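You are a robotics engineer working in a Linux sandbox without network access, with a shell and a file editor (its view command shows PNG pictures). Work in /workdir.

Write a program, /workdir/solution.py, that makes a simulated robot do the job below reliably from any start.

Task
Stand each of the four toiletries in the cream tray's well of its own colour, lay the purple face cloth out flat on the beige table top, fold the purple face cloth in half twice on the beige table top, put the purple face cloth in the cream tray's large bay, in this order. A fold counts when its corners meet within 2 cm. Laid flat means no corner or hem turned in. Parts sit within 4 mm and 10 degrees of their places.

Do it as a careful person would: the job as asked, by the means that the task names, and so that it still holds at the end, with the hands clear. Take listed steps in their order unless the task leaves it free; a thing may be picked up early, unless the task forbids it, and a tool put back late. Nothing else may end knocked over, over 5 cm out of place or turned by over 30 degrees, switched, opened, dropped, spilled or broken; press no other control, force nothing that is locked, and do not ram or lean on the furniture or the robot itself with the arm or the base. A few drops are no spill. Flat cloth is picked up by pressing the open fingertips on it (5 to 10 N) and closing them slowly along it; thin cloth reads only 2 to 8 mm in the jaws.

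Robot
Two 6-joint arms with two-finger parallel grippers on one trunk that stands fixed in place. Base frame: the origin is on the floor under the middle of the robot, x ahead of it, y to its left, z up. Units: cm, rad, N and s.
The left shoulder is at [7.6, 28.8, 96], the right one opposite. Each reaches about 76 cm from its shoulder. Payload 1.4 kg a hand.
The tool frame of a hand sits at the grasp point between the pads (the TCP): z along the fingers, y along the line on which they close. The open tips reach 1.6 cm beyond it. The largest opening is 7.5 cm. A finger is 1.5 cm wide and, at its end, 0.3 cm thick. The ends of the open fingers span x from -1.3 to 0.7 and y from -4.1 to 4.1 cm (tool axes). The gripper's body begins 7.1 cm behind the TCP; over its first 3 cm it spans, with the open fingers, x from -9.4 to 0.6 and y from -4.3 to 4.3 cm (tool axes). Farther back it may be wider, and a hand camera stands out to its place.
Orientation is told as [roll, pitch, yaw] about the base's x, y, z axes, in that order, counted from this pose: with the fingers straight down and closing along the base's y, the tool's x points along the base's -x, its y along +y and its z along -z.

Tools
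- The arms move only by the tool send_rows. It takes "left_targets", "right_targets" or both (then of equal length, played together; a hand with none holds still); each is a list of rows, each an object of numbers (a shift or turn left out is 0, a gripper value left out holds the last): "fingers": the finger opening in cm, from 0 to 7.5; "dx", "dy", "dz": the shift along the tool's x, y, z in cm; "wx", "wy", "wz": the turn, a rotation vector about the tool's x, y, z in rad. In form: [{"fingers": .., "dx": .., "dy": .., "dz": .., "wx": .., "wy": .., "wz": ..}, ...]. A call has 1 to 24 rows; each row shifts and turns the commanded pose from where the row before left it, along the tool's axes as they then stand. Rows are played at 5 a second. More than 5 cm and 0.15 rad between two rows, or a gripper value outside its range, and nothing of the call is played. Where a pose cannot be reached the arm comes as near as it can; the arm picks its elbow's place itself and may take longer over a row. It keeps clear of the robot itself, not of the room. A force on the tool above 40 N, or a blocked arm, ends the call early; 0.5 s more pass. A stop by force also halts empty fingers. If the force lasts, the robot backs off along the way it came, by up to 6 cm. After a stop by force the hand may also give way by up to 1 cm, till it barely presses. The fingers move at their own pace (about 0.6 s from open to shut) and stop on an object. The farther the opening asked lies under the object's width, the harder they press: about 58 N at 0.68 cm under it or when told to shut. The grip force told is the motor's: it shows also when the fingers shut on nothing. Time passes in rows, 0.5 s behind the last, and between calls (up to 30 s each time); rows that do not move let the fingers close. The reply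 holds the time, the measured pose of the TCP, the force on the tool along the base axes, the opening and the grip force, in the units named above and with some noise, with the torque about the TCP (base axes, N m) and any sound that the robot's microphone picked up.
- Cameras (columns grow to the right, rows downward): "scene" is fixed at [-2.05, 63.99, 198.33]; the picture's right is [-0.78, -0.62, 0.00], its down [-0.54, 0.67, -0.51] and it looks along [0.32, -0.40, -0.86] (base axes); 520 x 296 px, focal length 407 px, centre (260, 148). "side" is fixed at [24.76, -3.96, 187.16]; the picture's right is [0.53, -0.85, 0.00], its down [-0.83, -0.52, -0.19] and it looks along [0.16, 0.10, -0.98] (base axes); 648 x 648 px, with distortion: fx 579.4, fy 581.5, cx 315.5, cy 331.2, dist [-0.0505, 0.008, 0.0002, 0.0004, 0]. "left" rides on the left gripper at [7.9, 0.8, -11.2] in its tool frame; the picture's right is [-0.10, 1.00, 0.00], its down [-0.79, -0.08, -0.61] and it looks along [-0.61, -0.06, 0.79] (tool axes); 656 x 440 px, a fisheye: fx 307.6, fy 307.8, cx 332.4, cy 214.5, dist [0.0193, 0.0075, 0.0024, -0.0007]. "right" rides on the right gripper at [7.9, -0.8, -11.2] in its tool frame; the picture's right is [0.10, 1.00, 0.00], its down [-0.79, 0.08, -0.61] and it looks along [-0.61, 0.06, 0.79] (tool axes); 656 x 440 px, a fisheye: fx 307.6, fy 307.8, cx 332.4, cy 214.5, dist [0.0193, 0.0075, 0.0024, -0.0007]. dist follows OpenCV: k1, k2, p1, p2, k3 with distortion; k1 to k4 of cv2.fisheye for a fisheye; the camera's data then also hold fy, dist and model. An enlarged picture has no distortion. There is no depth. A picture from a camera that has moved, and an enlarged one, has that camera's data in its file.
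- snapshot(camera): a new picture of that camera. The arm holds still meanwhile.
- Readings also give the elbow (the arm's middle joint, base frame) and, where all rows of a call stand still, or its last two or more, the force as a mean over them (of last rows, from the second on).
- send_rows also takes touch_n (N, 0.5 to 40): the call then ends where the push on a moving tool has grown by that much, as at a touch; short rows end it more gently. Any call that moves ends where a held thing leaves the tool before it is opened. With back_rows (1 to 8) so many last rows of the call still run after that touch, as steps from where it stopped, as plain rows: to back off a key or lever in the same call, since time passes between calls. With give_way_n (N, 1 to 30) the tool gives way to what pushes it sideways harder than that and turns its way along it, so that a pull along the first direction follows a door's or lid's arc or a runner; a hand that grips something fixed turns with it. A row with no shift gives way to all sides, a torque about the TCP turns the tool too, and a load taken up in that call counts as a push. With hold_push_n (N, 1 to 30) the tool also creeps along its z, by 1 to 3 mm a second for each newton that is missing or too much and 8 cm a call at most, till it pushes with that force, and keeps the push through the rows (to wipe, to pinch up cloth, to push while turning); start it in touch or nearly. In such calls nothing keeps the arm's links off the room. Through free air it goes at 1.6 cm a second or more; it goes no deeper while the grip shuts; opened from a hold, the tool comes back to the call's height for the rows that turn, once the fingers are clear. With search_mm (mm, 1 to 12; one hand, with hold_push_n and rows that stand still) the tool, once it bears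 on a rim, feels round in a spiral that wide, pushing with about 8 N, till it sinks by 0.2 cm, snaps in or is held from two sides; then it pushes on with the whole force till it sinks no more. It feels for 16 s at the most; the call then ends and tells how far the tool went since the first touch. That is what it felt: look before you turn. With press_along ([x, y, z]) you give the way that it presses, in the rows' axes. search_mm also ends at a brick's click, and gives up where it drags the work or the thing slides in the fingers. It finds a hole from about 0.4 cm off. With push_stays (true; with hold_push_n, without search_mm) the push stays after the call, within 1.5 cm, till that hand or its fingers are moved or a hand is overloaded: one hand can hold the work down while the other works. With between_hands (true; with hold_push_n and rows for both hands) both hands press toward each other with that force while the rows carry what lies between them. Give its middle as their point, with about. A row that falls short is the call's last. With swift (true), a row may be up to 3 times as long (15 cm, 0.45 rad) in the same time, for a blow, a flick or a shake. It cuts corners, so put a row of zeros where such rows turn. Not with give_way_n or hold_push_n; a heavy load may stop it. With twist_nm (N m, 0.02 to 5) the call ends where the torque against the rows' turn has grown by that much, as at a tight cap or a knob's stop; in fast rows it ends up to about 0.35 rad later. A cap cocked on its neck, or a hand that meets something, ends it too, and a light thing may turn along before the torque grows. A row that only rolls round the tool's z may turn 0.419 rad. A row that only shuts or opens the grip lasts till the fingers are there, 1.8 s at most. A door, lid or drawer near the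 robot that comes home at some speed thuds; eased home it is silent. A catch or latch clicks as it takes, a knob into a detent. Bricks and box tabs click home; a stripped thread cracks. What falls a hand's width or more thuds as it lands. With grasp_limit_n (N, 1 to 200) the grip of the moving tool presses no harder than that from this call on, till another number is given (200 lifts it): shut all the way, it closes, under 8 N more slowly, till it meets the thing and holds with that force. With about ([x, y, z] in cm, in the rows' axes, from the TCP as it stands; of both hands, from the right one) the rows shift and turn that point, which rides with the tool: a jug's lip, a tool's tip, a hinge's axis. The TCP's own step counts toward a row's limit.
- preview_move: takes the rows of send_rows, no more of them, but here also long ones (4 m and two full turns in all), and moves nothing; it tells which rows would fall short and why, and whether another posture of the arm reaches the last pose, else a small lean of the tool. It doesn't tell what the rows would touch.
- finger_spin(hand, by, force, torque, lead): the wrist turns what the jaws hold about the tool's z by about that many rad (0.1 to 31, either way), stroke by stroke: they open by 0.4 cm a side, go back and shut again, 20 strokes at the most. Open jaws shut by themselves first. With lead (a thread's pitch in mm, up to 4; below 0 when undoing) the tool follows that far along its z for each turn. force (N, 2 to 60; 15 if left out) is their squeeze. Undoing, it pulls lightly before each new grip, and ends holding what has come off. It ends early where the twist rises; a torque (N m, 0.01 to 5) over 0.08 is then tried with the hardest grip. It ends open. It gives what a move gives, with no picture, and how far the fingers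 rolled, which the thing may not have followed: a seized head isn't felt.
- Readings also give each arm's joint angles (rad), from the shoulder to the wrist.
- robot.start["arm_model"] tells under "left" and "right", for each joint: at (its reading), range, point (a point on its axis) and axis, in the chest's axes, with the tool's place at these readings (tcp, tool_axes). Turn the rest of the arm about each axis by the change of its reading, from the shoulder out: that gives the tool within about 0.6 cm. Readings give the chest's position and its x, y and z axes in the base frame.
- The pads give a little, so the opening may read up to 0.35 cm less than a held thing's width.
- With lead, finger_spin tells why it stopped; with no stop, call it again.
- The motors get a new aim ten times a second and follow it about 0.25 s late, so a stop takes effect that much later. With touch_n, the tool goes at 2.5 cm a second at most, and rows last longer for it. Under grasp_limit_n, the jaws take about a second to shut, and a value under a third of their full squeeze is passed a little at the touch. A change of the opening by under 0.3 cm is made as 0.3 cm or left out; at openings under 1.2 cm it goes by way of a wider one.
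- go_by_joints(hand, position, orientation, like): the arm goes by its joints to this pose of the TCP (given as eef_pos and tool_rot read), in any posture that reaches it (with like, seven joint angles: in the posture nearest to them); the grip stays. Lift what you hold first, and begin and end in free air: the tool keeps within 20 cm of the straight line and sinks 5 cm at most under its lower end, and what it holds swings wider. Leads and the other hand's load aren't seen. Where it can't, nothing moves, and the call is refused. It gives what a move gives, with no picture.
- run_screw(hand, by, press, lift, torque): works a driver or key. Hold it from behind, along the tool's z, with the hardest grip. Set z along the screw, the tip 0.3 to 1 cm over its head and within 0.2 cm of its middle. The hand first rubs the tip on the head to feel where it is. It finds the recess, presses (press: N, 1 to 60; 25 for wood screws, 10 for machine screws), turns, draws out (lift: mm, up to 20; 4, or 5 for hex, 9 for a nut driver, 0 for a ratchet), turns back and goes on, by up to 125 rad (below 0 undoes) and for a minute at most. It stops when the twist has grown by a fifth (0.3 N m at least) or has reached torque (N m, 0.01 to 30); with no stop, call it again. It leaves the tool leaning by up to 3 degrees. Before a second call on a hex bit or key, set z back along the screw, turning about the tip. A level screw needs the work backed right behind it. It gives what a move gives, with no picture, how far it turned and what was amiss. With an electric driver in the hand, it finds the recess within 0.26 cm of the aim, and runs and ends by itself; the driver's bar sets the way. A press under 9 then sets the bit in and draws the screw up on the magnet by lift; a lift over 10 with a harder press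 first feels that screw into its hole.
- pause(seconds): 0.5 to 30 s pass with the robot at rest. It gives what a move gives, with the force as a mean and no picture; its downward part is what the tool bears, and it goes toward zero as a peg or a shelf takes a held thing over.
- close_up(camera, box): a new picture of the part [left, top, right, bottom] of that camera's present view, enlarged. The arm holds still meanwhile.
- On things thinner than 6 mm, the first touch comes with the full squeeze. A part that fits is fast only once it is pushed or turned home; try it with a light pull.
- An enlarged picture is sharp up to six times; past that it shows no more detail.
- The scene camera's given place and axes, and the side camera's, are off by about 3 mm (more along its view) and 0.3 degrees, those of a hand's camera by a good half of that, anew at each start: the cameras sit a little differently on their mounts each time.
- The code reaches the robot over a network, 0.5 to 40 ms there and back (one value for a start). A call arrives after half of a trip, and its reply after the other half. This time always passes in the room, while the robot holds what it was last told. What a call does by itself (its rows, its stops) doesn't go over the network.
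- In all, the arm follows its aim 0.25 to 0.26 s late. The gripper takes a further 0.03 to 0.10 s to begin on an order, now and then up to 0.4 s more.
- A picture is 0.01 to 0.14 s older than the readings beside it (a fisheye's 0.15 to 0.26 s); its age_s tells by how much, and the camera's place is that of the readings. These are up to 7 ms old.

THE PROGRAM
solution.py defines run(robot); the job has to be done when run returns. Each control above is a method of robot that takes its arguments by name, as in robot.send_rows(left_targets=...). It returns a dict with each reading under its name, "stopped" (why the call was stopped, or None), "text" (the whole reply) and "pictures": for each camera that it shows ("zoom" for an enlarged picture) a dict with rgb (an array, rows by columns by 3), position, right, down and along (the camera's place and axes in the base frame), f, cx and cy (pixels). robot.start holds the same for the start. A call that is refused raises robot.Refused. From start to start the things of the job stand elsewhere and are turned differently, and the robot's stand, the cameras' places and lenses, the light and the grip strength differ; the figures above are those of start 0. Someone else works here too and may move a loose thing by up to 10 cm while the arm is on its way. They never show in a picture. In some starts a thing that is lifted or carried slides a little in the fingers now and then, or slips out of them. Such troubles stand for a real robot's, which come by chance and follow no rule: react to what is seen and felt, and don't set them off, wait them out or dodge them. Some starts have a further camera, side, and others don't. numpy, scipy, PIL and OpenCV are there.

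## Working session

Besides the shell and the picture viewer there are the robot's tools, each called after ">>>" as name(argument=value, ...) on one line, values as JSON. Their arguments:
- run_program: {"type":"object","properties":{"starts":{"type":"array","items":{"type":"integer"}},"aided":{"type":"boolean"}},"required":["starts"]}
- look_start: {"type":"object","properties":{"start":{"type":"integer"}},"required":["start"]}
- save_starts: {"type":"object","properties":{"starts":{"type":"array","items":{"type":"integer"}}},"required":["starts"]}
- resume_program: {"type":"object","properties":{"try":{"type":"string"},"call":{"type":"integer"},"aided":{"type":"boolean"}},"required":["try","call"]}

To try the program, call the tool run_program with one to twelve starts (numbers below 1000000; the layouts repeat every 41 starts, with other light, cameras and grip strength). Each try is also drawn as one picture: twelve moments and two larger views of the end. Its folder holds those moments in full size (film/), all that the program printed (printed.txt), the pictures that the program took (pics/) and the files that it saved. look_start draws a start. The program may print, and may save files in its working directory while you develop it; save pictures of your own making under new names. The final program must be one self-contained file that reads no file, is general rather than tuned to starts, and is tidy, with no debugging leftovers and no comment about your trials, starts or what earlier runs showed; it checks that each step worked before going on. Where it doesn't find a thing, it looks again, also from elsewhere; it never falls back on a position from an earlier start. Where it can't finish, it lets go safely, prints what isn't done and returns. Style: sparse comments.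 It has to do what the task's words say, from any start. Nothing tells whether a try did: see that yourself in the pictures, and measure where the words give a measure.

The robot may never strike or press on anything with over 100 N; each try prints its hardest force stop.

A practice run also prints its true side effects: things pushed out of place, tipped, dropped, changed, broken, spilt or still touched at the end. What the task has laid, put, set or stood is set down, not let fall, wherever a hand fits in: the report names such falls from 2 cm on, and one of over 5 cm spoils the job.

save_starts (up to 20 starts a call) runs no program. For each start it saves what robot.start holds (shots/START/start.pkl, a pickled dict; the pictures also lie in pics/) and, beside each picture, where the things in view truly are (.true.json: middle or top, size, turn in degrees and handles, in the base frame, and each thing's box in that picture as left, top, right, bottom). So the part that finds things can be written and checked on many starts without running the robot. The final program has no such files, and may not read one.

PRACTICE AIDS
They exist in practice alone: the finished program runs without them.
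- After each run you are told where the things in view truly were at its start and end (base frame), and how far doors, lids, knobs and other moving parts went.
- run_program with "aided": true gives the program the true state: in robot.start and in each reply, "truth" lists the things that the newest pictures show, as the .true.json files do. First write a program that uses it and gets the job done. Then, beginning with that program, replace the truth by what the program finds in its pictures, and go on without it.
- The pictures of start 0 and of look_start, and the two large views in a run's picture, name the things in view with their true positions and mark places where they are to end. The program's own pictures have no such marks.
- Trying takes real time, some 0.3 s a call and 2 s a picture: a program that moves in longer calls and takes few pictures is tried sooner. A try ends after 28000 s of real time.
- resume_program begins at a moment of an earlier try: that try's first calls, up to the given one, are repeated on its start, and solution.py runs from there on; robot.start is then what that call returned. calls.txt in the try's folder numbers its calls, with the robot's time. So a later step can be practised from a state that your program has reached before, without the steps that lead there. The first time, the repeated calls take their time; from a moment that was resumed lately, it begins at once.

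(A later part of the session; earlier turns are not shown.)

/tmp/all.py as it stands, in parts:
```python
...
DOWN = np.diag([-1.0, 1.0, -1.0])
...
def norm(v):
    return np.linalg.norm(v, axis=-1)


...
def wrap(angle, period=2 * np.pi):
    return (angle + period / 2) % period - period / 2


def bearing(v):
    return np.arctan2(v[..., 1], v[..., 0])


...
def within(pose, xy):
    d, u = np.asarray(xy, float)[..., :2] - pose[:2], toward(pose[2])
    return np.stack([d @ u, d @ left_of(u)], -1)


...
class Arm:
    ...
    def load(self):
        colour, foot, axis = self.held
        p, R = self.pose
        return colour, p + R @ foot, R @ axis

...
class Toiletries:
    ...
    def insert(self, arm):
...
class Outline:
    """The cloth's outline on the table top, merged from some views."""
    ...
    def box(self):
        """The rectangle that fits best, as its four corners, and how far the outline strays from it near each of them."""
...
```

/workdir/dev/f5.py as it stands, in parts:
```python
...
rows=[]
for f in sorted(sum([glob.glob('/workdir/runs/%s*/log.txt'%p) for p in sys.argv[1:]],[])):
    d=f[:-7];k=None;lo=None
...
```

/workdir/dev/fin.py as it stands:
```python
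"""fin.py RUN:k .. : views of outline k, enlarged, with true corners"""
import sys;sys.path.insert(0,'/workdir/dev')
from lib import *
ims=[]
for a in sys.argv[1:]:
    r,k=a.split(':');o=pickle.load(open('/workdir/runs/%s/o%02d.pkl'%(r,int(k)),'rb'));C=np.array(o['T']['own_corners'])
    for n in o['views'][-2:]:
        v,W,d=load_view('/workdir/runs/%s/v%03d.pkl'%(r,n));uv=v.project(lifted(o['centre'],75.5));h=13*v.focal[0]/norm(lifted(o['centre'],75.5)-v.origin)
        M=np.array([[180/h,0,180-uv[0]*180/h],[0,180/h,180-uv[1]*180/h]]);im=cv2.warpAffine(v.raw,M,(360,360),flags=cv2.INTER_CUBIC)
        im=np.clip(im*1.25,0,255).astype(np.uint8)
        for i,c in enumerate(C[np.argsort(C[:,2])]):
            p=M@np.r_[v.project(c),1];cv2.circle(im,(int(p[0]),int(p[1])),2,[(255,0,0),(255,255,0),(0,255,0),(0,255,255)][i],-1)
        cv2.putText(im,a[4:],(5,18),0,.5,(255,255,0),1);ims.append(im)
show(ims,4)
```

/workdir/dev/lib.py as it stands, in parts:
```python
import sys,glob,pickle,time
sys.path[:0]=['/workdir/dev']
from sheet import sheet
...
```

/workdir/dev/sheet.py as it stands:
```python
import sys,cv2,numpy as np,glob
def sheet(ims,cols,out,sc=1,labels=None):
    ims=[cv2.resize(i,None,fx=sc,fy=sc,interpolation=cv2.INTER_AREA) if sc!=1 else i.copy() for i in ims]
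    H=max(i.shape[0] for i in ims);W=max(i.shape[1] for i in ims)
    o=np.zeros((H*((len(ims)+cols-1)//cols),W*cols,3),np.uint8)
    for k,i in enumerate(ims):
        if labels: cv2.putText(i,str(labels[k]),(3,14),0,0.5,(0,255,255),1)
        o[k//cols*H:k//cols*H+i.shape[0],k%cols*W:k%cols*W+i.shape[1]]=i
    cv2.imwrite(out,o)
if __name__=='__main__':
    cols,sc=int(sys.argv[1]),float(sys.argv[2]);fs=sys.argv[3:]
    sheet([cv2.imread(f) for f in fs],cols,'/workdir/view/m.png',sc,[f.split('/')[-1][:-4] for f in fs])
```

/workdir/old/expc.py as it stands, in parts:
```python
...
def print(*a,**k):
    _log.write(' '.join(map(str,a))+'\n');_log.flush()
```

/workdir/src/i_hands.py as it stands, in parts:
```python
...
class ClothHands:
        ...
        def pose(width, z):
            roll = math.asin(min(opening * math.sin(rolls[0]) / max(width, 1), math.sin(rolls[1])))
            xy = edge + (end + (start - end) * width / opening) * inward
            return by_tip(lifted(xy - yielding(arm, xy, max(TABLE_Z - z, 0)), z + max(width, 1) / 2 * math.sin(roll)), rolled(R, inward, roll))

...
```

```bash
cd /workdir; python3 dev/story.py $(ls runs | grep ^073) 2>&1 | cut -c1-900; for d in runs/073*; do echo $d; grep -h "STACK\|SCOOP\|DOWN\|TROUBLE" $d/log.txt | sed -n '/STACK/,$p' | sed 's/\[\[[0-9][0-9]\.[0-9], .*\]\]$//' | cut -c1-170; done
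```

```text
start334 |20 o1:0.36 f0/N Pr0.14 T(the cloth has left the fingers) |47 o4:0.36 f0/N Pr0.45 |75 o6:0.57 f0/N Pl0.39,r0.36 sprF |99 o9:0.99 f0/0 Pl0.42,r0.59 |130 o10:0.52 f1/1 [[-0.6,0.8],[-1.5,0.9]] even(15.6,1.04) Sr0.73 L15.57 Sl0.84 Sl0.81 Sl0.84 Sl0.87 Sl0.81 

start338 |20 o1:0.4 f0/N Pl0.38,r0.61 sprF |56 o4:0.95 f0/N Pl0.23,r0.38 sprT |83 o7:0.91 f0/N Pl0.23,r0.38 T(the cloth has left the fingers) |105 o10:0.3 f0/N Pl0.34 |124 o12:0.42 f0/N Pl0.82,r0.69 sprT |161 o15:0.54 f0/N Pl0.42,r0.38 sprF |190 o18:0.63 f0/N Pr0.44 

start339 |20 o1:0.38 f0/N Pr0.0 Pr0.74 |59 o4:0.49 f0/N Pl0.48,r0.38 sprF |89 o7:0.99 f0/0 Pl0.36,r0.5 |115 o8:0.53 f1/1 [[-1.7,-1.2],[-0.7,-0.9]] even(15.76,1.23) Sl0.67 L16.19 L15.36 Sl0.79 Sl0.77 T(no plan) Sl0.62 Sl0.89 Sl0.86 

start340 |20 o1:0.39 f0/N Pl0.37 |46 o3:0.48 f0/N Pl0.65,r0.0 Pr0.36 sprF |87 o7:0.89 f0/N Pl0.39,r0.65 T(the cloth has left the fingers) |109 o10:0.75 f0/N T(stopped on the way: stopped in row 8 (right hand) |127 o11:0.75 f0/N Pl0.54 |156 o13:0.9 f0/N Pr0.61 |178 o15:0.92 f0/N Pl0.0,r0.24 Pl0.36 T(the cloth has left the fingers) |207 o19:0.99 f0/N Pl0.7,r0.54 sprF 

start356 |21 o1:0.34 f0/N Pr0.0 Pr0.32 |53 o4:0.7 f0/N Pl0.38,r0.39 sprF |79 o7:0.91 f0/N Pl0.26,r0.38 sprT |105 o10:1.0 f0/0 Pl0.65,r0.42 |136 o11:0.51 f1/1 [[0.1,1.1],[0.2,0.9]] even(14.55,1.19) Sr0.61 L14.99 Sl0.82 Sl0.81 Sl1.22 Sl0.75 Sl0.81 

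start357 |21 o1:0.35 f0/N Pl0.35 |48 o3:0.54 f0/N Pl0.38,r0.56 sprF |78 o6:0.94 f0/N Pl0.38,r0.24 sprT |106 o9:1.0 f0/0 Pl0.7,r0.38 |135 o10:0.51 f1/1 [[-0.5,-0.9],[0.6,-0.8]] even(15.28,1.0) Sl0.45 L15.05 Sr0.73 Sr1.01 Sl1.29 Sr0.53 

start359 |20 o1:0.37 f0/N Pl0.43,r0.47 sprF |53 o4:0.86 f0/N Pl0.39,r0.62 sprF |79 o7:0.9 f0/N Pl0.31,r0.39 sprT |105 o10:1.0 f0/0 Pl0.62,r0.47 |136 o11:0.52 f1/1 [[1.9,-0.5],[1.1,-0.6]] even(15.02,0.25) Sl0.62 L15.52 Sl0.62 Sl0.7 Sl0.16 T(the fingers did not get all layers) T(no plan) T(no plan) Sl0.23 T(the fingers did not get all layers) T(no plan) T(no plan) 

start361 |20 o1:0.33 f0/N Pl0.26,r0.53 sprF |51 o4:0.83 f0/N Pl0.23,r0.36 sprT |77 o7:1.0 f0/0 Pl0.64,r0.75 |108 o8:0.52 f1/1 [[1.2,-0.0],[0.2,-0.4]] even(14.8,0.26) Sl0.86 L15.19 Sl0.36 Sl0.65 Sl1.51 Sl0.85 Sl0.74 Sl0.87 

start362 |20 o1:0.37 f0/N Pr0.86 |48 o3:0.54 f0/N Pl0.43,r0.33 sprF |81 o6:0.96 f0/N T(the cloth has shifted) |88 o8:0.96 f0/N T(the cloth has shifted) |109 o11:0.96 f0/N T(the cloth has shifted) |128 o13:0.96 f0/N T(a hand falls short: row 1 (row 1: the arm would ) |136 o14:0.96 f0/N Pl0.76 |169 o17:0.62 f0/N Pl0.0,r0.17 Pl0.4 T(the cloth has left the fingers) |202 o21:0.56 f0/N Pl0.63,r0.3 sprF 

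start363 |21 o1:0.4 f0/N Pr0.55 |50 o3:0.66 f0/N Pl0.38,r0.4 sprF |76 o6:0.95 f0/N Pl0.4,r0.35 sprT |102 o9:1.0 f0/0 Pl0.62,r0.8 T(stopped with the cloth: stopped in row 2 (left h) |134 o11:0.3 f1/N [[-3.6,-1.7],[-1.3,-1.0]] Pl0.0 Pl0.0 Pl0.0 Pl0.0 Pl0.0 Pl0.0 Pl0.0 Pl0.0 Pl0.0 Pl0.0 Pl0.47 |207 o14:0.36 f0/N Pl0.3,r0.53 sprF 

runs/073_start334
157.2 STACK E1 area 0.29 L1 [33.8, 13.6, 74.3] L2..4 [[-0.5, 0.9, 74.8], [0.8, 0.7, 75.8], [1.1, -0.5, 76.5]] spread 2.1
174.4  SCOOP [('l', 0.84, 3.9, -94, 0, [-1.0, 1.0, 5.0])] 
181.7  DOWN [[-1.3, 2.9, 0.1], [-0.5, 3.1, 2.8], [-1.1, 4.5, 1.9], [-2.8, 3.1, -0.4]]
187.9 STACK C1 area 0.26 L1 [36.1, 14.6, 74.3] L2..4 [[-1.3, 0.5, 74.6], [0.3, 0.7, 75.6], [0.5, -0.4, 76.5]] spread 2.0
204.3  SCOOP [('l', 0.81, 4.6, 44, 0, [-2.0, 1.0, 5.0])] 
211.7  DOWN [[-0.2, 0.5, 0.2], [-0.8, 0.7, 2.1], [-0.6, 1.2, 2.0], [-0.8, 0.0, 0.3]]
217.7 STACK C2 area 0.26 L1 [35.3, 14.7, 75.4] L2..4 [[-0.7, 0.6, 75.6], [0.4, 0.4, 76.9], [0.3, -0.8, 77.7]] spread 1.7
235.2  SCOOP [('l', 0.84, 5.8, 42, 0, [-1.0, 1.0, 5.0])] 
242.5  DOWN [[-0.9, 0.2, 0.6], [-1.5, 0.7, 2.8], [-1.0, 1.1, 2.2], [-1.4, -0.1, 0.7]]
248.4 STACK E1 area 0.26 L1 [34.5, 15.1, 74.3] L2..4 [[-1.0, -0.6, 74.6], [0.3, 0.0, 76.2], [0.3, -1.0, 77.4]] spread 1.4
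264.2  SCOOP [('l', 0.87, 4.1, -97, 0, [-2.0, 1.0, 7.0])] 
271.6  DOWN [[-2.1, 4.5, 0.3], [-0.9, 3.9, 3.9], [-1.6, 5.4, 2.6], [-3.3, 3.5, 0.6]]
277.9 STACK C1 area 0.25 L1 [38.8, 16.4, 74.4] L2..4 [[-2.9, -0.4, 74.3], [-1.8, -0.9, 75.6], [-2.6, -2.2, 76.4]] spread 3.4
291.2  SCOOP [('l', 0.81, 5.0, 43, 0, [-1.0, 1.0, 7.0])] 
298.5  DOWN [[0.3, 1.8, 0.1], [-2.1, 0.4, 3.1], [-1.1, 0.9, 2.2], [-0.9, -0.3, -0.0]]
304.5 STACK None area 0.24 L1 [38.0, 15.9, 75.3] L2..4 [[-2.0, -1.0, 74.3], [-1.9, -1.0, 76.5], [-3.6, -2.1, 76.8]] spread 4.2
runs/073_start338
runs/073_start339
144.9 STACK E1 area 0.3 L1 [34.0, -11.5, 74.3] L2..4 [[-0.6, 0.9, 74.3], [-0.1, 0.8, 76.1], [1.1, -0.3, 76.2]] spread 2.1
156.8  SCOOP [('l', 0.79, 3.3, -86, 5, [-3.0, 3.0, 7.0])] 
164.0  DOWN [[-0.9, -2.1, -1.0], [-1.2, -3.4, 0.4], [-0.7, -3.7, 1.2], [-0.4, -2.1, 1.7]]
170.3 STACK C2 area 0.23 L1 [36.7, -11.8, 75.1] L2..4 [[-0.5, 1.4, 74.8], [-0.2, 1.8, 76.4], [-0.9, 0.2, 77.3]] spread 1.8
186.8  SCOOP [('l', 0.77, 4.7, -31, 30, [-1.0, -3.0, 5.0])] 
193.9  DOWN [[-8.2, -1.2, -2.0], [-7.2, -3.5, -2.1], [-2.3, 0.6, 1.5], [-2.5, -0.4, 3.3]]
199.3 STACK C1 area 0.3 L1 [30.0, -13.5, 74.4] L2..4 [[0.7, 2.5, 74.3], [5.5, 2.0, 75.4], [5.3, 1.7, 76.0]] spread 5.9
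199.3 TROUBLE 109 no plan 
201.1 STACK E1 area 0.3 L1 [30.0, -13.5, 74.4] L2..4 [[0.7, 2.5, 74.3], [5.5, 2.0, 75.4], [5.3, 1.7, 76.0]] spread 5.9
218.0  SCOOP [('l', 0.62, 2.9, -84, 10, [-2.0, 0.0, 6.0])] 
225.6  DOWN [[0.3, 0.0, -0.6], [-0.7, -2.3, 1.5], [9.6, -2.4, -2.7], [6.4, -1.7, -2.1]]
231.2 STACK C2 area 0.18 L1 [34.7, -11.3, 74.3] L2..4 [[-0.4, 3.2, 75.4], [12.4, 3.9, 74.3], [9.3, 2.9, 74.7]] spread 13.0
242.9  SCOOP [('l', 0.89, 4.8, -46, 25, [-2.0, 3.0, 4.0])] 
251.4  DOWN [[-2.9, 2.5, -0.5], [-0.7, 1.3, -1.5], [12.1, 6.9, -2.4], [1.5, 15.4, -0.9]]
257.2 STACK C1 area 0.27 L1 [35.6, -10.6, 76.0] L2..4 [[2.9, 1.2, 74.9], [15.8, -4.7, 74.3], [5.3, -13.3, 75.8]] spread 16.5
274.3  SCOOP [('l', 0.86, 3.5, -67, 20, [-1.0, -0.0, 5.0])] 
281.5  DOWN [[-0.7, 2.1, -0.1], [2.0, 0.8, -1.1], [12.2, 4.8, -1.8], [-2.0, 10.2, -1.8]]
287.3 STACK None area 0.26 L1 [36.8, -10.3, 75.3] L2..4 [[3.5, 1.4, 75.4], [13.6, -2.7, 74.3], [-0.6, -8.1, 74.3]] spread 15.2
runs/073_start340
runs/073_start356
164.6 STACK C2 area 0.28 L1 [33.6, 5.1, 74.5] L2..4 [[0.0, 1.1, 75.0], [0.1, 0.7, 75.7], [-0.9, -0.4, 76.2]] spread 1.7
176.6  SCOOP [('l', 0.82, 6.5, 45, 0, [-3.0, 2.0, 7.0])] 
183.8  DOWN [[-1.2, -0.3, 0.3], [-2.9, 0.4, 3.2], [-1.0, 0.2, 0.9], [-0.7, 0.4, 0.4]]
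189.4 STACK C1 area 0.26 L1 [35.9, 3.9, 74.3] L2..4 [[0.8, 0.1, 74.9], [0.5, 0.0, 75.4], [-1.4, -1.3, 75.7]] spread 2.6
201.5  SCOOP [('l', 0.81, 4.8, 46, 0, [-3.0, 2.0, 6.0])] 
208.8  DOWN [[-0.7, -0.1, -0.2], [-2.7, 0.1, 2.6], [-0.8, 0.7, 1.1], [-0.3, 0.7, 0.3]]
214.6 STACK E1 area 0.26 L1 [35.4, 2.9, 74.4] L2..4 [[1.2, -0.1, 75.5], [0.7, -0.1, 75.9], [-1.3, -1.3, 75.7]] spread 2.8
227.2  SCOOP [('l', 1.22, 3.9, -95, 0, [-2.0, 0.0, 7.0])] 
234.3  DOWN [[-1.3, 3.5, -1.2], [-2.0, 2.9, 1.6], [-1.9, 3.9, 1.2], [-1.0, 3.6, -0.3]]
240.9 STACK C2 area 0.26 L1 [36.2, 2.0, 74.5] L2..4 [[-0.8, -0.1, 75.2], [-1.7, 0.2, 75.3], [-2.7, -1.6, 74.8]] spread 3.1
253.9  SCOOP [('l', 0.75, 6.5, -120, 0, [-2.0, 0.0, 6.0])] 
261.2  DOWN [[-0.3, 2.4, 0.1], [-0.5, 0.0, 0.0], [0.0, 1.9, 0.8], [0.6, 2.1, 0.0]]
267.9 STACK C1 area 0.25 L1 [38.0, 0.8, 75.4] L2..4 [[0.5, -0.8, 76.2], [-1.3, -0.1, 76.3], [-2.3, -1.9, 75.0]] spread 3.0
286.1  SCOOP [('l', 0.81, 5.5, -121, 0, [-1.0, 1.0, 6.0])] 
293.4  DOWN [[-0.2, 3.6, -1.5], [-0.3, 0.2, -0.0], [-0.1, 2.1, 1.4], [0.1, 2.6, 0.1]]
300.0 STACK None area 0.25 L1 [38.5, -0.4, 75.0] L2..4 [[0.0, -0.1, 75.7], [-1.6, 0.1, 75.9], [-2.9, -1.8, 74.3]] spread 3.4
runs/073_start357
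165.8 STACK C1 area 0.29 L1 [32.7, 0.4, 74.4] L2..4 [[0.6, 0.8, 74.5], [0.9, 1.4, 76.1], [-0.4, -1.0, 76.4]] spread 2.7
182.3  SCOOP [('r', 0.73, 4.9, -226, 0, [-1.0, -1.0, 4.0])] 
189.5  DOWN [[-0.2, -0.5, -0.0], [0.4, -1.4, 0.2], [0.1, -1.9, 2.0], [-1.6, -0.5, 1.9]]
196.8 STACK C2 area 0.27 L1 [32.2, 0.6, 78.3] L2..4 [[2.3, 1.4, 77.7], [2.8, 1.4, 79.3], [1.7, -0.2, 79.3]] spread 3.1
211.1  SCOOP [('r', 1.01, 6.3, -225, 0, [-3.0, -2.0, 6.0])] 
218.4  DOWN [[-1.0, -1.1, 1.6], [0.6, -2.5, 1.0], [0.2, -2.2, 1.7], [-0.3, -1.0, 1.7]]
225.8 STACK E1 area 0.25 L1 [33.0, 0.7, 77.4] L2..4 [[2.5, 1.0, 77.1], [3.2, 1.0, 77.9], [2.6, 0.0, 78.8]] spread 3.4
242.8  SCOOP [('l', 1.29, 3.6, -74, 10, [-1.0, 0.0, 7.0])] 
250.1  DOWN [[-2.9, -0.4, 4.5], [-0.5, -4.3, 1.5], [0.7, -4.4, 2.2], [-0.2, -3.1, 3.3]]
258.8 STACK C1 area 0.27 L1 [29.4, 1.7, 74.3] L2..4 [[5.3, 2.5, 75.6], [6.9, 3.0, 76.0], [5.5, 1.9, 77.8]] spread 7.5
275.6  SCOOP [('r', 0.53, 5.4, -218, 5, [-2.0, -2.0, 6.0])] 
283.1  DOWN [[-2.0, -0.3, -0.0], [1.3, -3.6, 1.0], [2.9, -4.4, 1.2], [0.3, -2.4, 2.6]]
290.8 STACK None area 0.27 L1 [33.4, 3.1, 74.3] L2..4 [[4.6, 2.6, 76.1], [6.4, 2.8, 77.0], [3.8, 1.8, 77.7]] spread 7.0
runs/073_start359
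165.2 STACK C1 area 0.29 L1 [33.8, -5.7, 74.7] L2..4 [[1.1, 0.6, 75.4], [2.3, 0.9, 75.8], [-0.9, -1.6, 75.1]] spread 4.1
181.8  SCOOP [('l', 0.62, 3.5, -44, 5, [-0.0, -3.0, 6.0])] 
190.8  DOWN [[-2.1, 0.4, 2.0], [-0.8, 0.4, 0.1], [0.3, -0.3, 0.1], [0.9, 0.0, 1.1]]
196.6 STACK C2 area 0.31 L1 [32.0, -7.0, 76.9] L2..4 [[2.4, 1.7, 75.5], [5.3, 0.6, 75.6], [1.2, -1.4, 77.4]] spread 5.3
213.9  SCOOP [('l', 0.7, 4.7, -34, 15, [-1.0, -3.0, 6.0])] 
221.2  DOWN [[-1.9, 0.6, 1.7], [-2.4, 0.1, 2.1], [0.2, -1.1, 1.9], [1.9, 0.0, 1.2]]
227.0 STACK E1 area 0.32 L1 [33.4, -11.6, 74.3] L2..4 [[3.7, 0.0, 74.9], [6.8, -2.4, 75.6], [2.8, -3.4, 76.4]] spread 7.2
239.9  SCOOP [('l', 0.16, 2.4, -75, 5, [-3.0, 2.0, 5.0])] 
242.2 TROUBLE 135 the fingers did not get all layers 
245.8 STACK C1 area 0.32 L1 [34.1, -11.8, 74.3] L2..4 [[4.1, 0.1, 75.7], [6.8, -2.5, 75.7], [2.8, -3.1, 75.7]] spread 7.2
245.8 TROUBLE 138 no plan 
247.5 STACK C2 area 0.32 L1 [34.1, -11.8, 74.3] L2..4 [[4.1, 0.1, 75.7], [6.8, -2.5, 75.7], [2.8, -3.1, 75.7]] spread 7.2
247.5 TROUBLE 141 no plan 
249.3 STACK E1 area 0.32 L1 [34.1, -11.8, 74.3] L2..4 [[4.1, 0.1, 75.7], [6.8, -2.5, 75.7], [2.8, -3.1, 75.7]] spread 7.2
267.7  SCOOP [('l', 0.23, 2.9, -70, 10, [-2.0, 1.0, 4.0])] 
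270.0 TROUBLE 154 the fingers did not get all layers 
273.5 STACK C1 area 0.32 L1 [35.7, -11.6, 74.4] L2..4 [[3.8, 0.4, 75.6], [6.4, -2.4, 75.7], [2.0, -2.5, 75.6]] spread 6.8
273.5 TROUBLE 157 no plan 
275.5 STACK C2 area 0.32 L1 [35.7, -11.6, 74.4] L2..4 [[3.8, 0.4, 75.6], [6.4, -2.4, 75.7], [2.0, -2.5, 75.6]] spread 6.8
275.5 TROUBLE 160 no plan 
277.9 STACK None area 0.32 L1 [35.7, -11.6, 74.4] L2..4 [[3.8, 0.4, 75.6], [6.4, -2.4, 75.7], [2.0, -2.5, 75.6]] spread 6.8
runs/073_start361
136.3 STACK C2 area 0.28 L1 [33.7, -8.2, 74.6] L2..4 [[0.2, 0.2, 75.2], [0.8, 0.4, 76.0], [-0.9, -1.7, 76.2]] spread 2.7
148.0  SCOOP [('l', 0.36, 4.7, -45, 20, [-1.0, -2.0, 7.0])] 
155.3  DOWN [[-4.0, 2.1, 1.2], [-6.6, 0.2, -1.3], [-2.2, 1.0, 0.3], [-1.6, 0.8, 1.2]]
160.9 STACK C1 area 0.31 L1 [31.8, -7.1, 74.8] L2..4 [[1.3, 0.7, 76.2], [2.8, -0.3, 77.4], [1.8, -3.0, 77.5]] spread 3.7
180.5  SCOOP [('l', 0.65, 3.8, -62, 10, [-1.0, -1.0, 5.0])] 
187.7  DOWN 
193.4 STACK E1 area 0.3 L1 [35.9, -5.8, 74.3] L2..4 [[-0.1, 1.0, 75.0], [1.4, 0.3, 76.2], [15.8, -15.8, 74.7]] spread 23.1
206.1  SCOOP [('l', 1.51, 4.2, -102, 0, [-2.0, 2.0, 7.0])] 
213.1  DOWN 
219.1 STACK C2 area 0.26 L1 [33.7, -5.6, 74.3] L2..4 [[0.0, 1.0, 74.6], [0.9, 0.6, 77.3], [17.2, -11.7, 74.7]] spread 21.4
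231.0  SCOOP [('l', 0.85, 5.7, -63, 10, [-2.0, 0.0, 7.0])] 
238.2  DOWN 
244.1 STACK C1 area 0.34 L1 [35.7, -4.5, 74.4] L2..4 [[0.0, 1.7, 74.3], [1.8, 1.9, 75.5], [20.7, -12.5, 74.8]] spread 25.1
264.0  SCOOP [('l', 0.74, 3.9, -58, 15, [-1.0, -1.0, 4.0])] 
271.3  DOWN 
277.3 STACK E1 area 0.35 L1 [36.8, -2.7, 74.3] L2..4 [[0.1, 2.3, 74.3], [1.1, 3.5, 75.7], [20.9, -11.8, 75.4]] spread 25.1
290.3  SCOOP [('l', 0.87, 3.5, -105, 0, [-2.0, 2.0, 4.0])] 
297.4  DOWN 
303.5 STACK None area 0.27 L1 [37.2, -3.1, 74.3] L2..4 [[-1.3, 2.6, 74.3], [0.2, 3.8, 75.4], [19.2, -5.7, 74.6]] spread 22.1
runs/073_start362
runs/073_start363
```

```bash
cd /workdir; export OMP_NUM_THREADS=1; for s in 334 356 357 339; do grep -h "OUTLINE\|STACK" runs/073_start$s/log.txt | grep -B1 STACK | grep OUTLINE | awk '{printf "%s ", $3}'; echo; done; sed -i "s/for n in o\['views'\]\[-2:\]:/for n in o['views'][-int(os.environ.get('N',2)):][:int(os.environ.get('M',2))]:/; s/^import sys;/import os,sys;/; s/show(ims,4)/show(ims,int(os.environ.get('C',4)),float(os.environ.get('S',1)))/" dev/fin.py; A=""; for s in 334 356 357 339; do for k in $(grep -h "OUTLINE\|STACK" runs/073_start$s/log.txt | grep -B1 STACK | grep OUTLINE | awk '{print $3}' | head -5); do A="$A 073_start$s:$k"; done; done; N=2 M=1 C=5 S=0.8 python3 dev/fin.py $A
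```

```text
11 12 13 14 15 16 
12 13 14 15 16 17 
11 12 13 14 15 
9 10 11 12 13 14 15 
```

View /workdir/view/m.png

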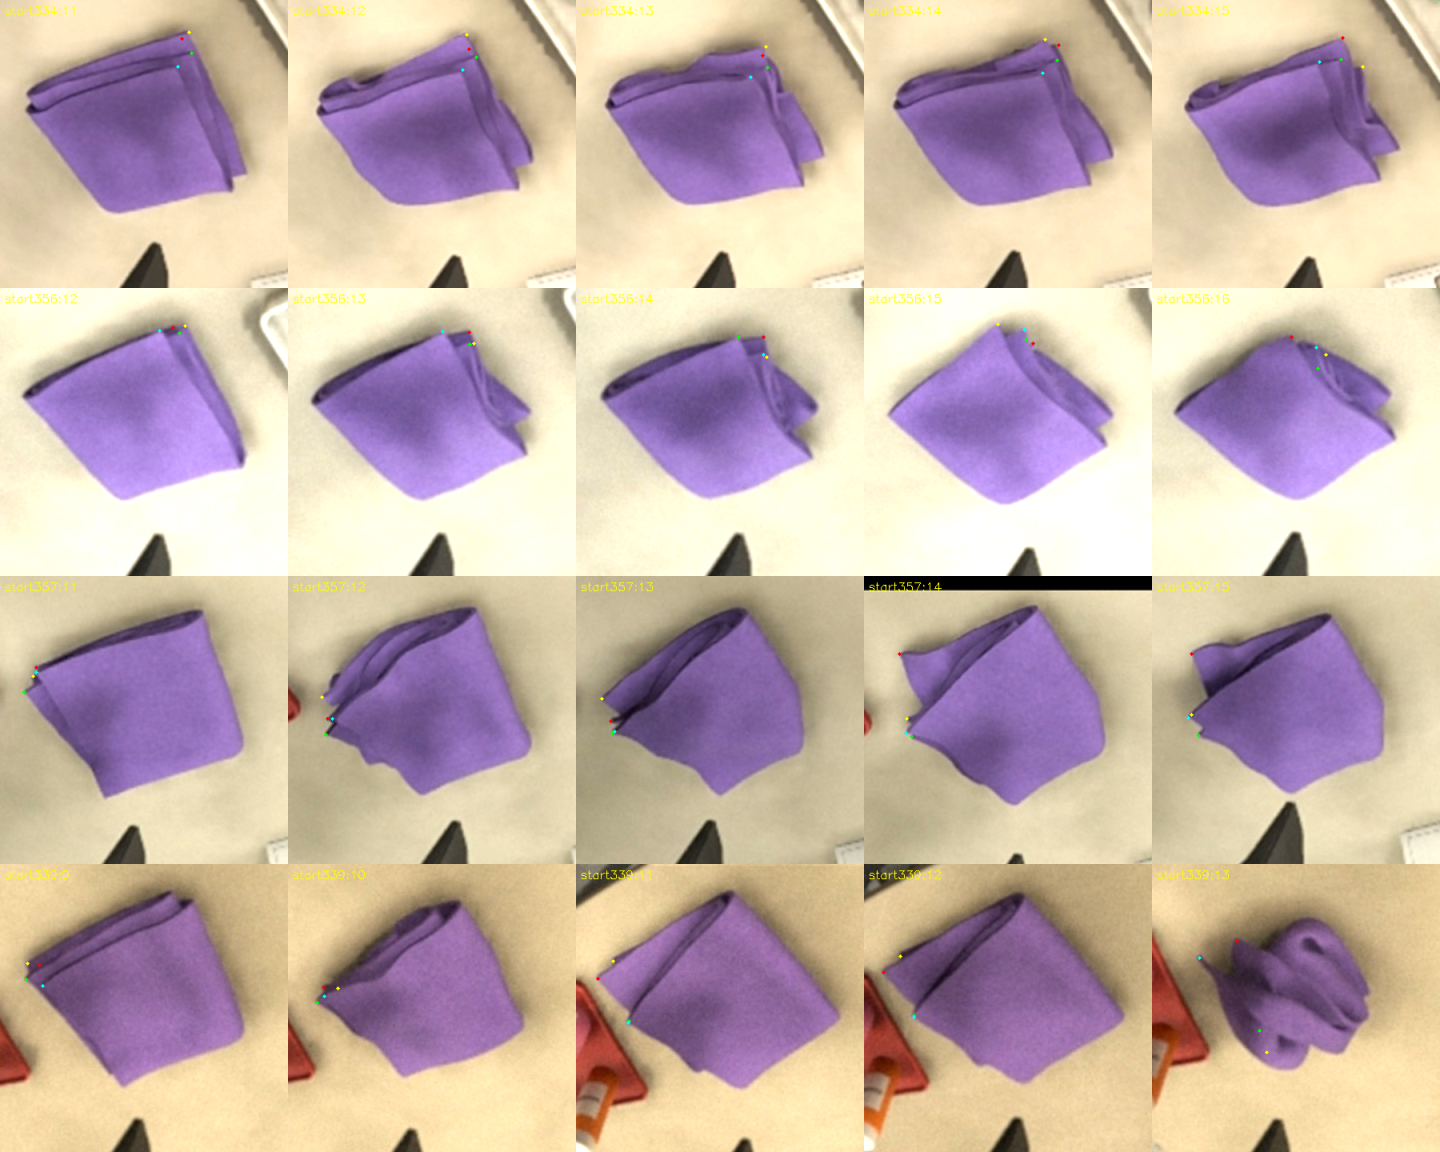

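```bash
cd /workdir; export OMP_NUM_THREADS=1; cat > dev/f6.py <<'E'
"""carried stacks: silhouette features against the truth; landing place"""
import sys,re,ast
sys.path.insert(0,'/workdir/dev')
from lib import *
rows=[]
for f in sorted(sum([glob.glob('/workdir/runs/%s*/log.txt'%p) for p in sys.argv[1:]],[])):
    d=f[:-7];k=None;carried=False;pose=None;kind='';last=''
    for l in open(f):
        if 'OUTLINE' in l:k=int(l.split()[2])
        if ' send ' in l: last=l
        if ' PLAN' in l: inward=np.array(re.findall(r'\[([^\[\]]*)\]',l)[-1].split(),float)
        if ' DOWN' in l: pose=np.array(ast.literal_eval(last[last.index('[('):last.index(')]')+2])[0][2])
        if ' DOWN' in l or ' HUNG' in l or ' laid' in l: carried=True
        if (' STACK' in l or ' FOLD 2' in l):
            if carried:
                o=pickle.load(open(d+'o%02d.pkl'%k,'rb'));C=np.array(o['T']['own_corners'])[:,:2]
                sp=max(norm(a-b) for a in C for b in C);cen=norm(C-C.mean(0)).max()
                r=o['ring'].astype(np.float32);_,size,ang=cv2.minAreaRect(r);ar=cv2.contourArea(r);hull=cv2.contourArea(cv2.convexHull(r))
                land=''
                if pose is not None and kind[:1]=='C':
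                    O=Outline.__new__(Outline);O.ring=o['ring'];c,g=O.box();land='%s rot %.0f'%(within(np.r_[pose[:2],bearing(inward)],o['centre']).round(1),np.degrees(wrap(bearing(c[1]-c[0])-bearing(inward)-np.pi/4,np.pi/2)))
                rows.append((cen,'%s %-2s sp %4.1f cen %4.1f | box %4.1f %4.1f root %4.1f hull %4.1f chord %4.1f %s'%(d[-13:-1],kind,sp,cen,*sorted(size),ar**.5,hull**.5,norm(r[:,None]-r).max(),land)))
            carried=False;pose=None;kind=l.split()[2] if ' STACK' in l else 'B'
for r in sorted(rows):print(r[1])
E
python3 dev/f6.py 071 072 073
```

```text
072_start305 B  sp  1.6 cen  0.9 | box 14.8 15.7 root 14.0 hull 14.4 chord 18.7 
073_start334 C1 sp  1.7 cen  0.9 | box 15.7 16.3 root 14.8 hull 15.1 chord 19.3 [6.4 0.3] rot -8
073_start334 C2 sp  1.4 cen  0.9 | box 15.7 16.4 root 14.9 hull 15.2 chord 19.3 [6. 0.] rot -4
071_start258 H2 sp  1.6 cen  0.9 | box 14.8 17.0 root 14.4 hull 14.9 chord 19.3 
073_start339 E1 sp  1.8 cen  1.0 | box 15.0 15.9 root 14.1 hull 14.4 chord 19.3 
071_start258 H1 sp  1.6 cen  1.0 | box 14.8 16.4 root 14.4 hull 14.7 chord 20.4 
073_start334 E1 sp  2.0 cen  1.2 | box 15.2 16.6 root 14.8 hull 15.2 chord 19.7 
071_start258 P1 sp  1.9 cen  1.3 | box 15.6 16.3 root 14.8 hull 15.0 chord 21.0 
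073_start356 C2 sp  2.6 cen  1.7 | box 15.1 16.8 root 14.8 hull 15.1 chord 19.6 [6.7 0.5] rot 4
072_start309 B  sp  2.5 cen  1.7 | box 14.6 16.6 root 14.4 hull 14.7 chord 19.2 
073_start356 C1 sp  2.8 cen  1.7 | box 15.5 16.9 root 14.8 hull 15.1 chord 19.5 [ 6.6 -0.2] rot -3
073_start357 C1 sp  3.1 cen  1.8 | box 15.8 18.1 root 15.3 hull 15.6 chord 20.9 [4.2 0. ] rot 9
073_start356 E1 sp  3.1 cen  1.9 | box 15.1 16.5 root 14.8 hull 15.0 chord 19.6 
071_start277 H1 sp  3.5 cen  1.9 | box 15.1 16.3 root 14.3 hull 14.6 chord 19.8 
071_start258 H2 sp  2.9 cen  1.9 | box 16.1 16.4 root 14.9 hull 15.2 chord 21.2 
073_start356 C2 sp  3.0 cen  1.9 | box 15.4 16.9 root 14.5 hull 14.7 chord 19.1 [6.1 0.6] rot 4
071_start258 H3 sp  2.9 cen  2.0 | box 15.2 16.4 root 14.7 hull 15.0 chord 20.7 
072_start306 B  sp  3.1 cen  2.0 | box 15.8 15.9 root 14.2 hull 14.9 chord 20.2 
071_start279 P1 sp  3.0 cen  2.0 | box 16.6 16.9 root 15.3 hull 15.8 chord 20.5 
073_start334 E1 sp  3.4 cen  2.0 | box 15.5 15.8 root 14.5 hull 14.9 chord 19.6 
073_start357 C2 sp  3.4 cen  2.1 | box 15.7 16.2 root 14.5 hull 14.7 chord 20.9 [7.  0.7] rot 6
073_start334 C1 sp  4.2 cen  2.1 | box 15.6 15.9 root 14.4 hull 14.6 chord 18.8 [6.  0.3] rot -9
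071_start279 H1 sp  3.3 cen  2.2 | box 15.8 16.2 root 14.9 hull 15.1 chord 19.7 
072_start304 B  sp  4.0 cen  2.2 | box 15.5 15.7 root 13.9 hull 14.3 chord 19.6 
073_start356 C1 sp  3.4 cen  2.2 | box 15.1 16.7 root 14.6 hull 14.8 chord 19.8 [7.7 0.9] rot 2
073_start361 C2 sp  3.7 cen  2.4 | box 16.6 17.3 root 16.2 hull 16.3 chord 21.7 [6.6 0.4] rot -16
071_start282 H1 sp  4.3 cen  2.5 | box 15.5 16.9 root 15.3 hull 15.5 chord 20.1 
071_start279 H2 sp  4.2 cen  2.5 | box 15.2 16.0 root 14.0 hull 14.4 chord 19.1 
071_start279 H1 sp  4.2 cen  2.6 | box 15.4 16.7 root 14.8 hull 15.1 chord 20.9 
071_start279 H3 sp  3.9 cen  2.6 | box 16.3 17.9 root 15.2 hull 15.6 chord 19.8 
071_start258 H1 sp  3.9 cen  2.7 | box 15.8 16.3 root 14.9 hull 15.2 chord 20.5 
071_start282 H2 sp  5.1 cen  2.7 | box 14.7 17.2 root 14.4 hull 14.8 chord 19.3 
071_start279 P1 sp  4.6 cen  2.7 | box 16.4 17.1 root 15.3 hull 15.6 chord 20.7 
073_start359 C1 sp  5.3 cen  3.1 | box 15.6 19.7 root 16.2 hull 16.4 chord 21.5 [ 5.4 -0.3] rot 13
073_start339 C2 sp  5.9 cen  3.3 | box 15.6 18.9 root 16.0 hull 16.2 chord 22.0 [3.8 2.5] rot -0
073_start359 C2 sp  7.2 cen  3.6 | box 16.2 20.5 root 16.6 hull 16.9 chord 22.1 [4.3 0.4] rot 13
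073_start357 C1 sp  7.0 cen  4.1 | box 15.0 19.1 root 15.2 hull 15.5 chord 20.4 [ 7.5 -1.7] rot -7
071_start277 P1 sp  7.0 cen  4.4 | box 14.6 19.4 root 15.0 hull 15.3 chord 20.2 
072_start307 B  sp  6.5 cen  4.6 | box 14.8 16.1 root 14.1 hull 14.5 chord 19.9 
071_start277 H2 sp  7.3 cen  4.7 | box 16.5 16.8 root 15.2 hull 15.6 chord 20.6 
071_start277 H3 sp  7.6 cen  4.7 | box 16.2 16.6 root 15.1 hull 15.4 chord 20.6 
073_start357 E1 sp  7.5 cen  4.8 | box 15.5 19.5 root 15.2 hull 15.6 chord 20.7 
071_start279 H2 sp  9.8 cen  6.2 | box 17.0 17.8 root 15.9 hull 16.3 chord 21.2 
073_start339 E1 sp 13.0 cen  7.2 | box 12.5 15.0 root 12.3 hull 12.6 chord 16.3 
073_start339 C1 sp 15.2 cen  9.5 | box 17.3 19.2 root 14.8 hull 15.8 chord 19.6 [7.9 0. ] rot 29
073_start339 C2 sp 16.5 cen  9.8 | box 16.4 17.9 root 15.2 hull 16.0 chord 20.3 [ 7.7 -1.3] rot -21
073_start361 E1 sp 21.4 cen 15.6 | box 17.1 18.1 root 15.0 hull 15.6 chord 21.1 
073_start361 E1 sp 22.1 cen 15.8 | box 15.4 17.4 root 15.3 hull 15.6 chord 21.8 
073_start361 C1 sp 23.1 cen 16.8 | box 17.4 19.4 root 16.1 hull 16.7 chord 22.6 [11.1  1.9] rot 5
073_start361 C2 sp 25.1 cen 18.2 | box 17.6 19.8 root 17.0 hull 17.1 chord 24.9 [10.3  2.3] rot -2
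073_start361 C1 sp 25.1 cen 18.5 | box 18.2 20.4 root 17.4 hull 17.5 chord 25.7 [11.3  0.4] rot -2
```

```bash
cd /workdir; export OMP_NUM_THREADS=1; grep -h "TROUBLE" -B3 runs/073_start{340,362,363}/log.txt | grep -v " look \| shape " | cut -c1-330; python3 dev/sheet.py 7 0.65 runs/073_start362/c{06,07,08,09,10,11,12,13,14}_*.png runs/073_start340/c{07,10,11,13,15,19}_*.png runs/073_start338/c{04,07,10}_*.png runs/073_start363/c{09,11,14}_*.png
```

```text
100.7   send 58 [('l', 2, [24.12, 25.72, 75.85], 0.39, [0.0, -4.0, 22.0]), ('r', 2, [27.44, -0.13, 75.95], 0.65, [1.0, 1.0, 11.0])] 
100.7  PINCH [('l', 0.39, [0.0, 0.4, 74.2], [0.0, -4.0, 22.0], -59, 10), ('r', 0.65, [0.1, 0.5, 74.4], [1.0, 1.0, 11.0], 54, 0)]
103.3   send 59 [('l', 20, [33.32, 25.12, 88.85], 0.37, [0.0, 0.0, -0.0]), ('r', 20, [33.91, 0.02, 89.13], 0.0, [0.0, 0.0, -0.0])] stopped in row 8 (right hand): the held thing left the tool; the commanded pose is now the measured one
103.3 TROUBLE 59 the cloth has left the fingers 
--
109.9 STAGE 65 0 None 0 [15.9, 22.5, 26.0, 29.4, 32.4, 33.0] [[53.2, 2.0, 75.2], [24.0, 5.0, 74.4], [26.7, 20.7, 74.3], [48.2, 27.5, 75.6]]
112.7   send 66 [('l', 12, [29.2, 13.65, 91.25], 7.46, [2.0, -1.0, 0.0]), ('r', 12, [40.75, 4.77, 91.02], 7.5, [4.0, 3.0, 0.0])] stopped in row 8 (right hand): the arm was blocked; the commanded pose is now the measured one
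112.7 TROUBLE 66 stopped on the way: stopped in row 8 (right hand): the arm was blocked; the commanded pose is now the measured one 
--
196.0   send 110 [('l', 2, [54.17, 3.53, 75.76], 0.36, [2.0, -1.0, 6.0])] 
196.0  PINCH [('l', 0.36, [-0.0, -0.3, 74.6], [2.0, -1.0, 6.0], -74, 30)]
198.4   send 111 [('l', 24, [50.59, 8.73, 82.67], 0.36, [-1.0, 1.0, -0.0]), ('r', 24, [32.67, -1.78, 82.75], 0.0, [0.0, 0.0, -0.0])] stopped in row 7 (right hand): the held thing left the tool; the commanded pose is now the measured one
198.4 TROUBLE 111 the cloth has left the fingers 
--
 84.5  close left 7 shift None None true 0.3
 84.5 TROUBLE 49 the cloth has shifted 
--
 92.2  close left 9 shift None None true 3.19
 92.2 TROUBLE 55 the cloth has shifted 
--
120.8   send 67 [('l', 11, [49.55, 30.94, 82.35], 7.49, [-3.0, -0.0, -0.0])] 
120.8  close left 12 shift None None true 0.28
120.8 TROUBLE 68 the cloth has shifted 
--
132.1   send 73 [('l', 15, [49.72, 30.46, 82.25], 7.49, [3.0, 1.0, 1.0]), ('r', 15, [29.22, 20.21, 88.24], 7.49, [2.0, 4.0, 1.0])] row 10 (row 10: the arm would meet the other arm; short by 1.9 cm and 0.07 rad)
132.9   send 74 [('r', 6, [29.19, 20.22, 88.21], 7.49, [-1.0, -1.0, 1.0])] row 1 (row 1: the arm would meet the other arm; short by 2.4 cm and 0.105 rad)
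133.7   send 75 [('r', 6, [29.19, 20.22, 88.21], 7.49, [0.0, -1.0, 0.0])] row 1 (row 1: the arm would meet the other arm; short by 2.3 cm and 0.105 rad)
133.7 TROUBLE 75 a hand falls short: row 1 (row 1: the arm would meet the other arm; short by 2.3 cm and 0.105 rad) 
--
191.6   send 107 [('l', 2, [40.64, 14.55, 75.78], 0.4, [1.0, -0.0, 9.0])] 
191.6  PINCH [('l', 0.4, [-0.1, -0.3, 74.2], [1.0, -0.0, 9.0], 5, 0)]
194.9   send 108 [('l', 19, [45.32, 22.58, 101.04], 0.36, [5.0, -0.0, 3.0]), ('r', 19, [45.56, 2.73, 100.31], 0.07, [-10.0, -6.0, -6.0])] row 13 (row 13: joint 4 at its end (1 is at the shoulder); short by 1.0 cm and 0.0 rad)
194.9 TROUBLE 108 the cloth has left the fingers 
--
121.8   send 69 [('l', 9, [25.51, 17.34, 93.77], 0.5, [2.0, -2.0, 0.0]), ('r', 9, [25.01, -8.34, 93.91], 0.75, [1.0, 2.0, 1.0])] row 1 (row 1: the arm would meet the other arm; short by 0.4 cm and 0.0 rad)
122.5   send 70 [('l', 9, [25.51, 17.34, 93.76], 0.5, [1.0, -2.0, -0.0]), ('r', 9, [24.94, -8.52, 93.95], 0.75, [-0.0, -0.0, -2.0])] row 1 (row 1: the arm would meet the other arm; short by 0.6 cm and 0.017 rad)
123.3   send 71 [('l', 9, [25.5, 17.12, 93.7], 0.5, [-0.0, 0.0, -0.0]), ('r', 9, [25.03, -8.28, 93.89], 0.75, [0.0, 1.0, -0.0])] stopped in row 2 (left hand): the arm was blocked (arm near the other arm); the commanded pose is now the meas
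123.3 TROUBLE 71 stopped with the cloth: stopped in row 2 (left hand): the arm was blocked (arm near the other arm); the commanded pose is now the measured one 
```

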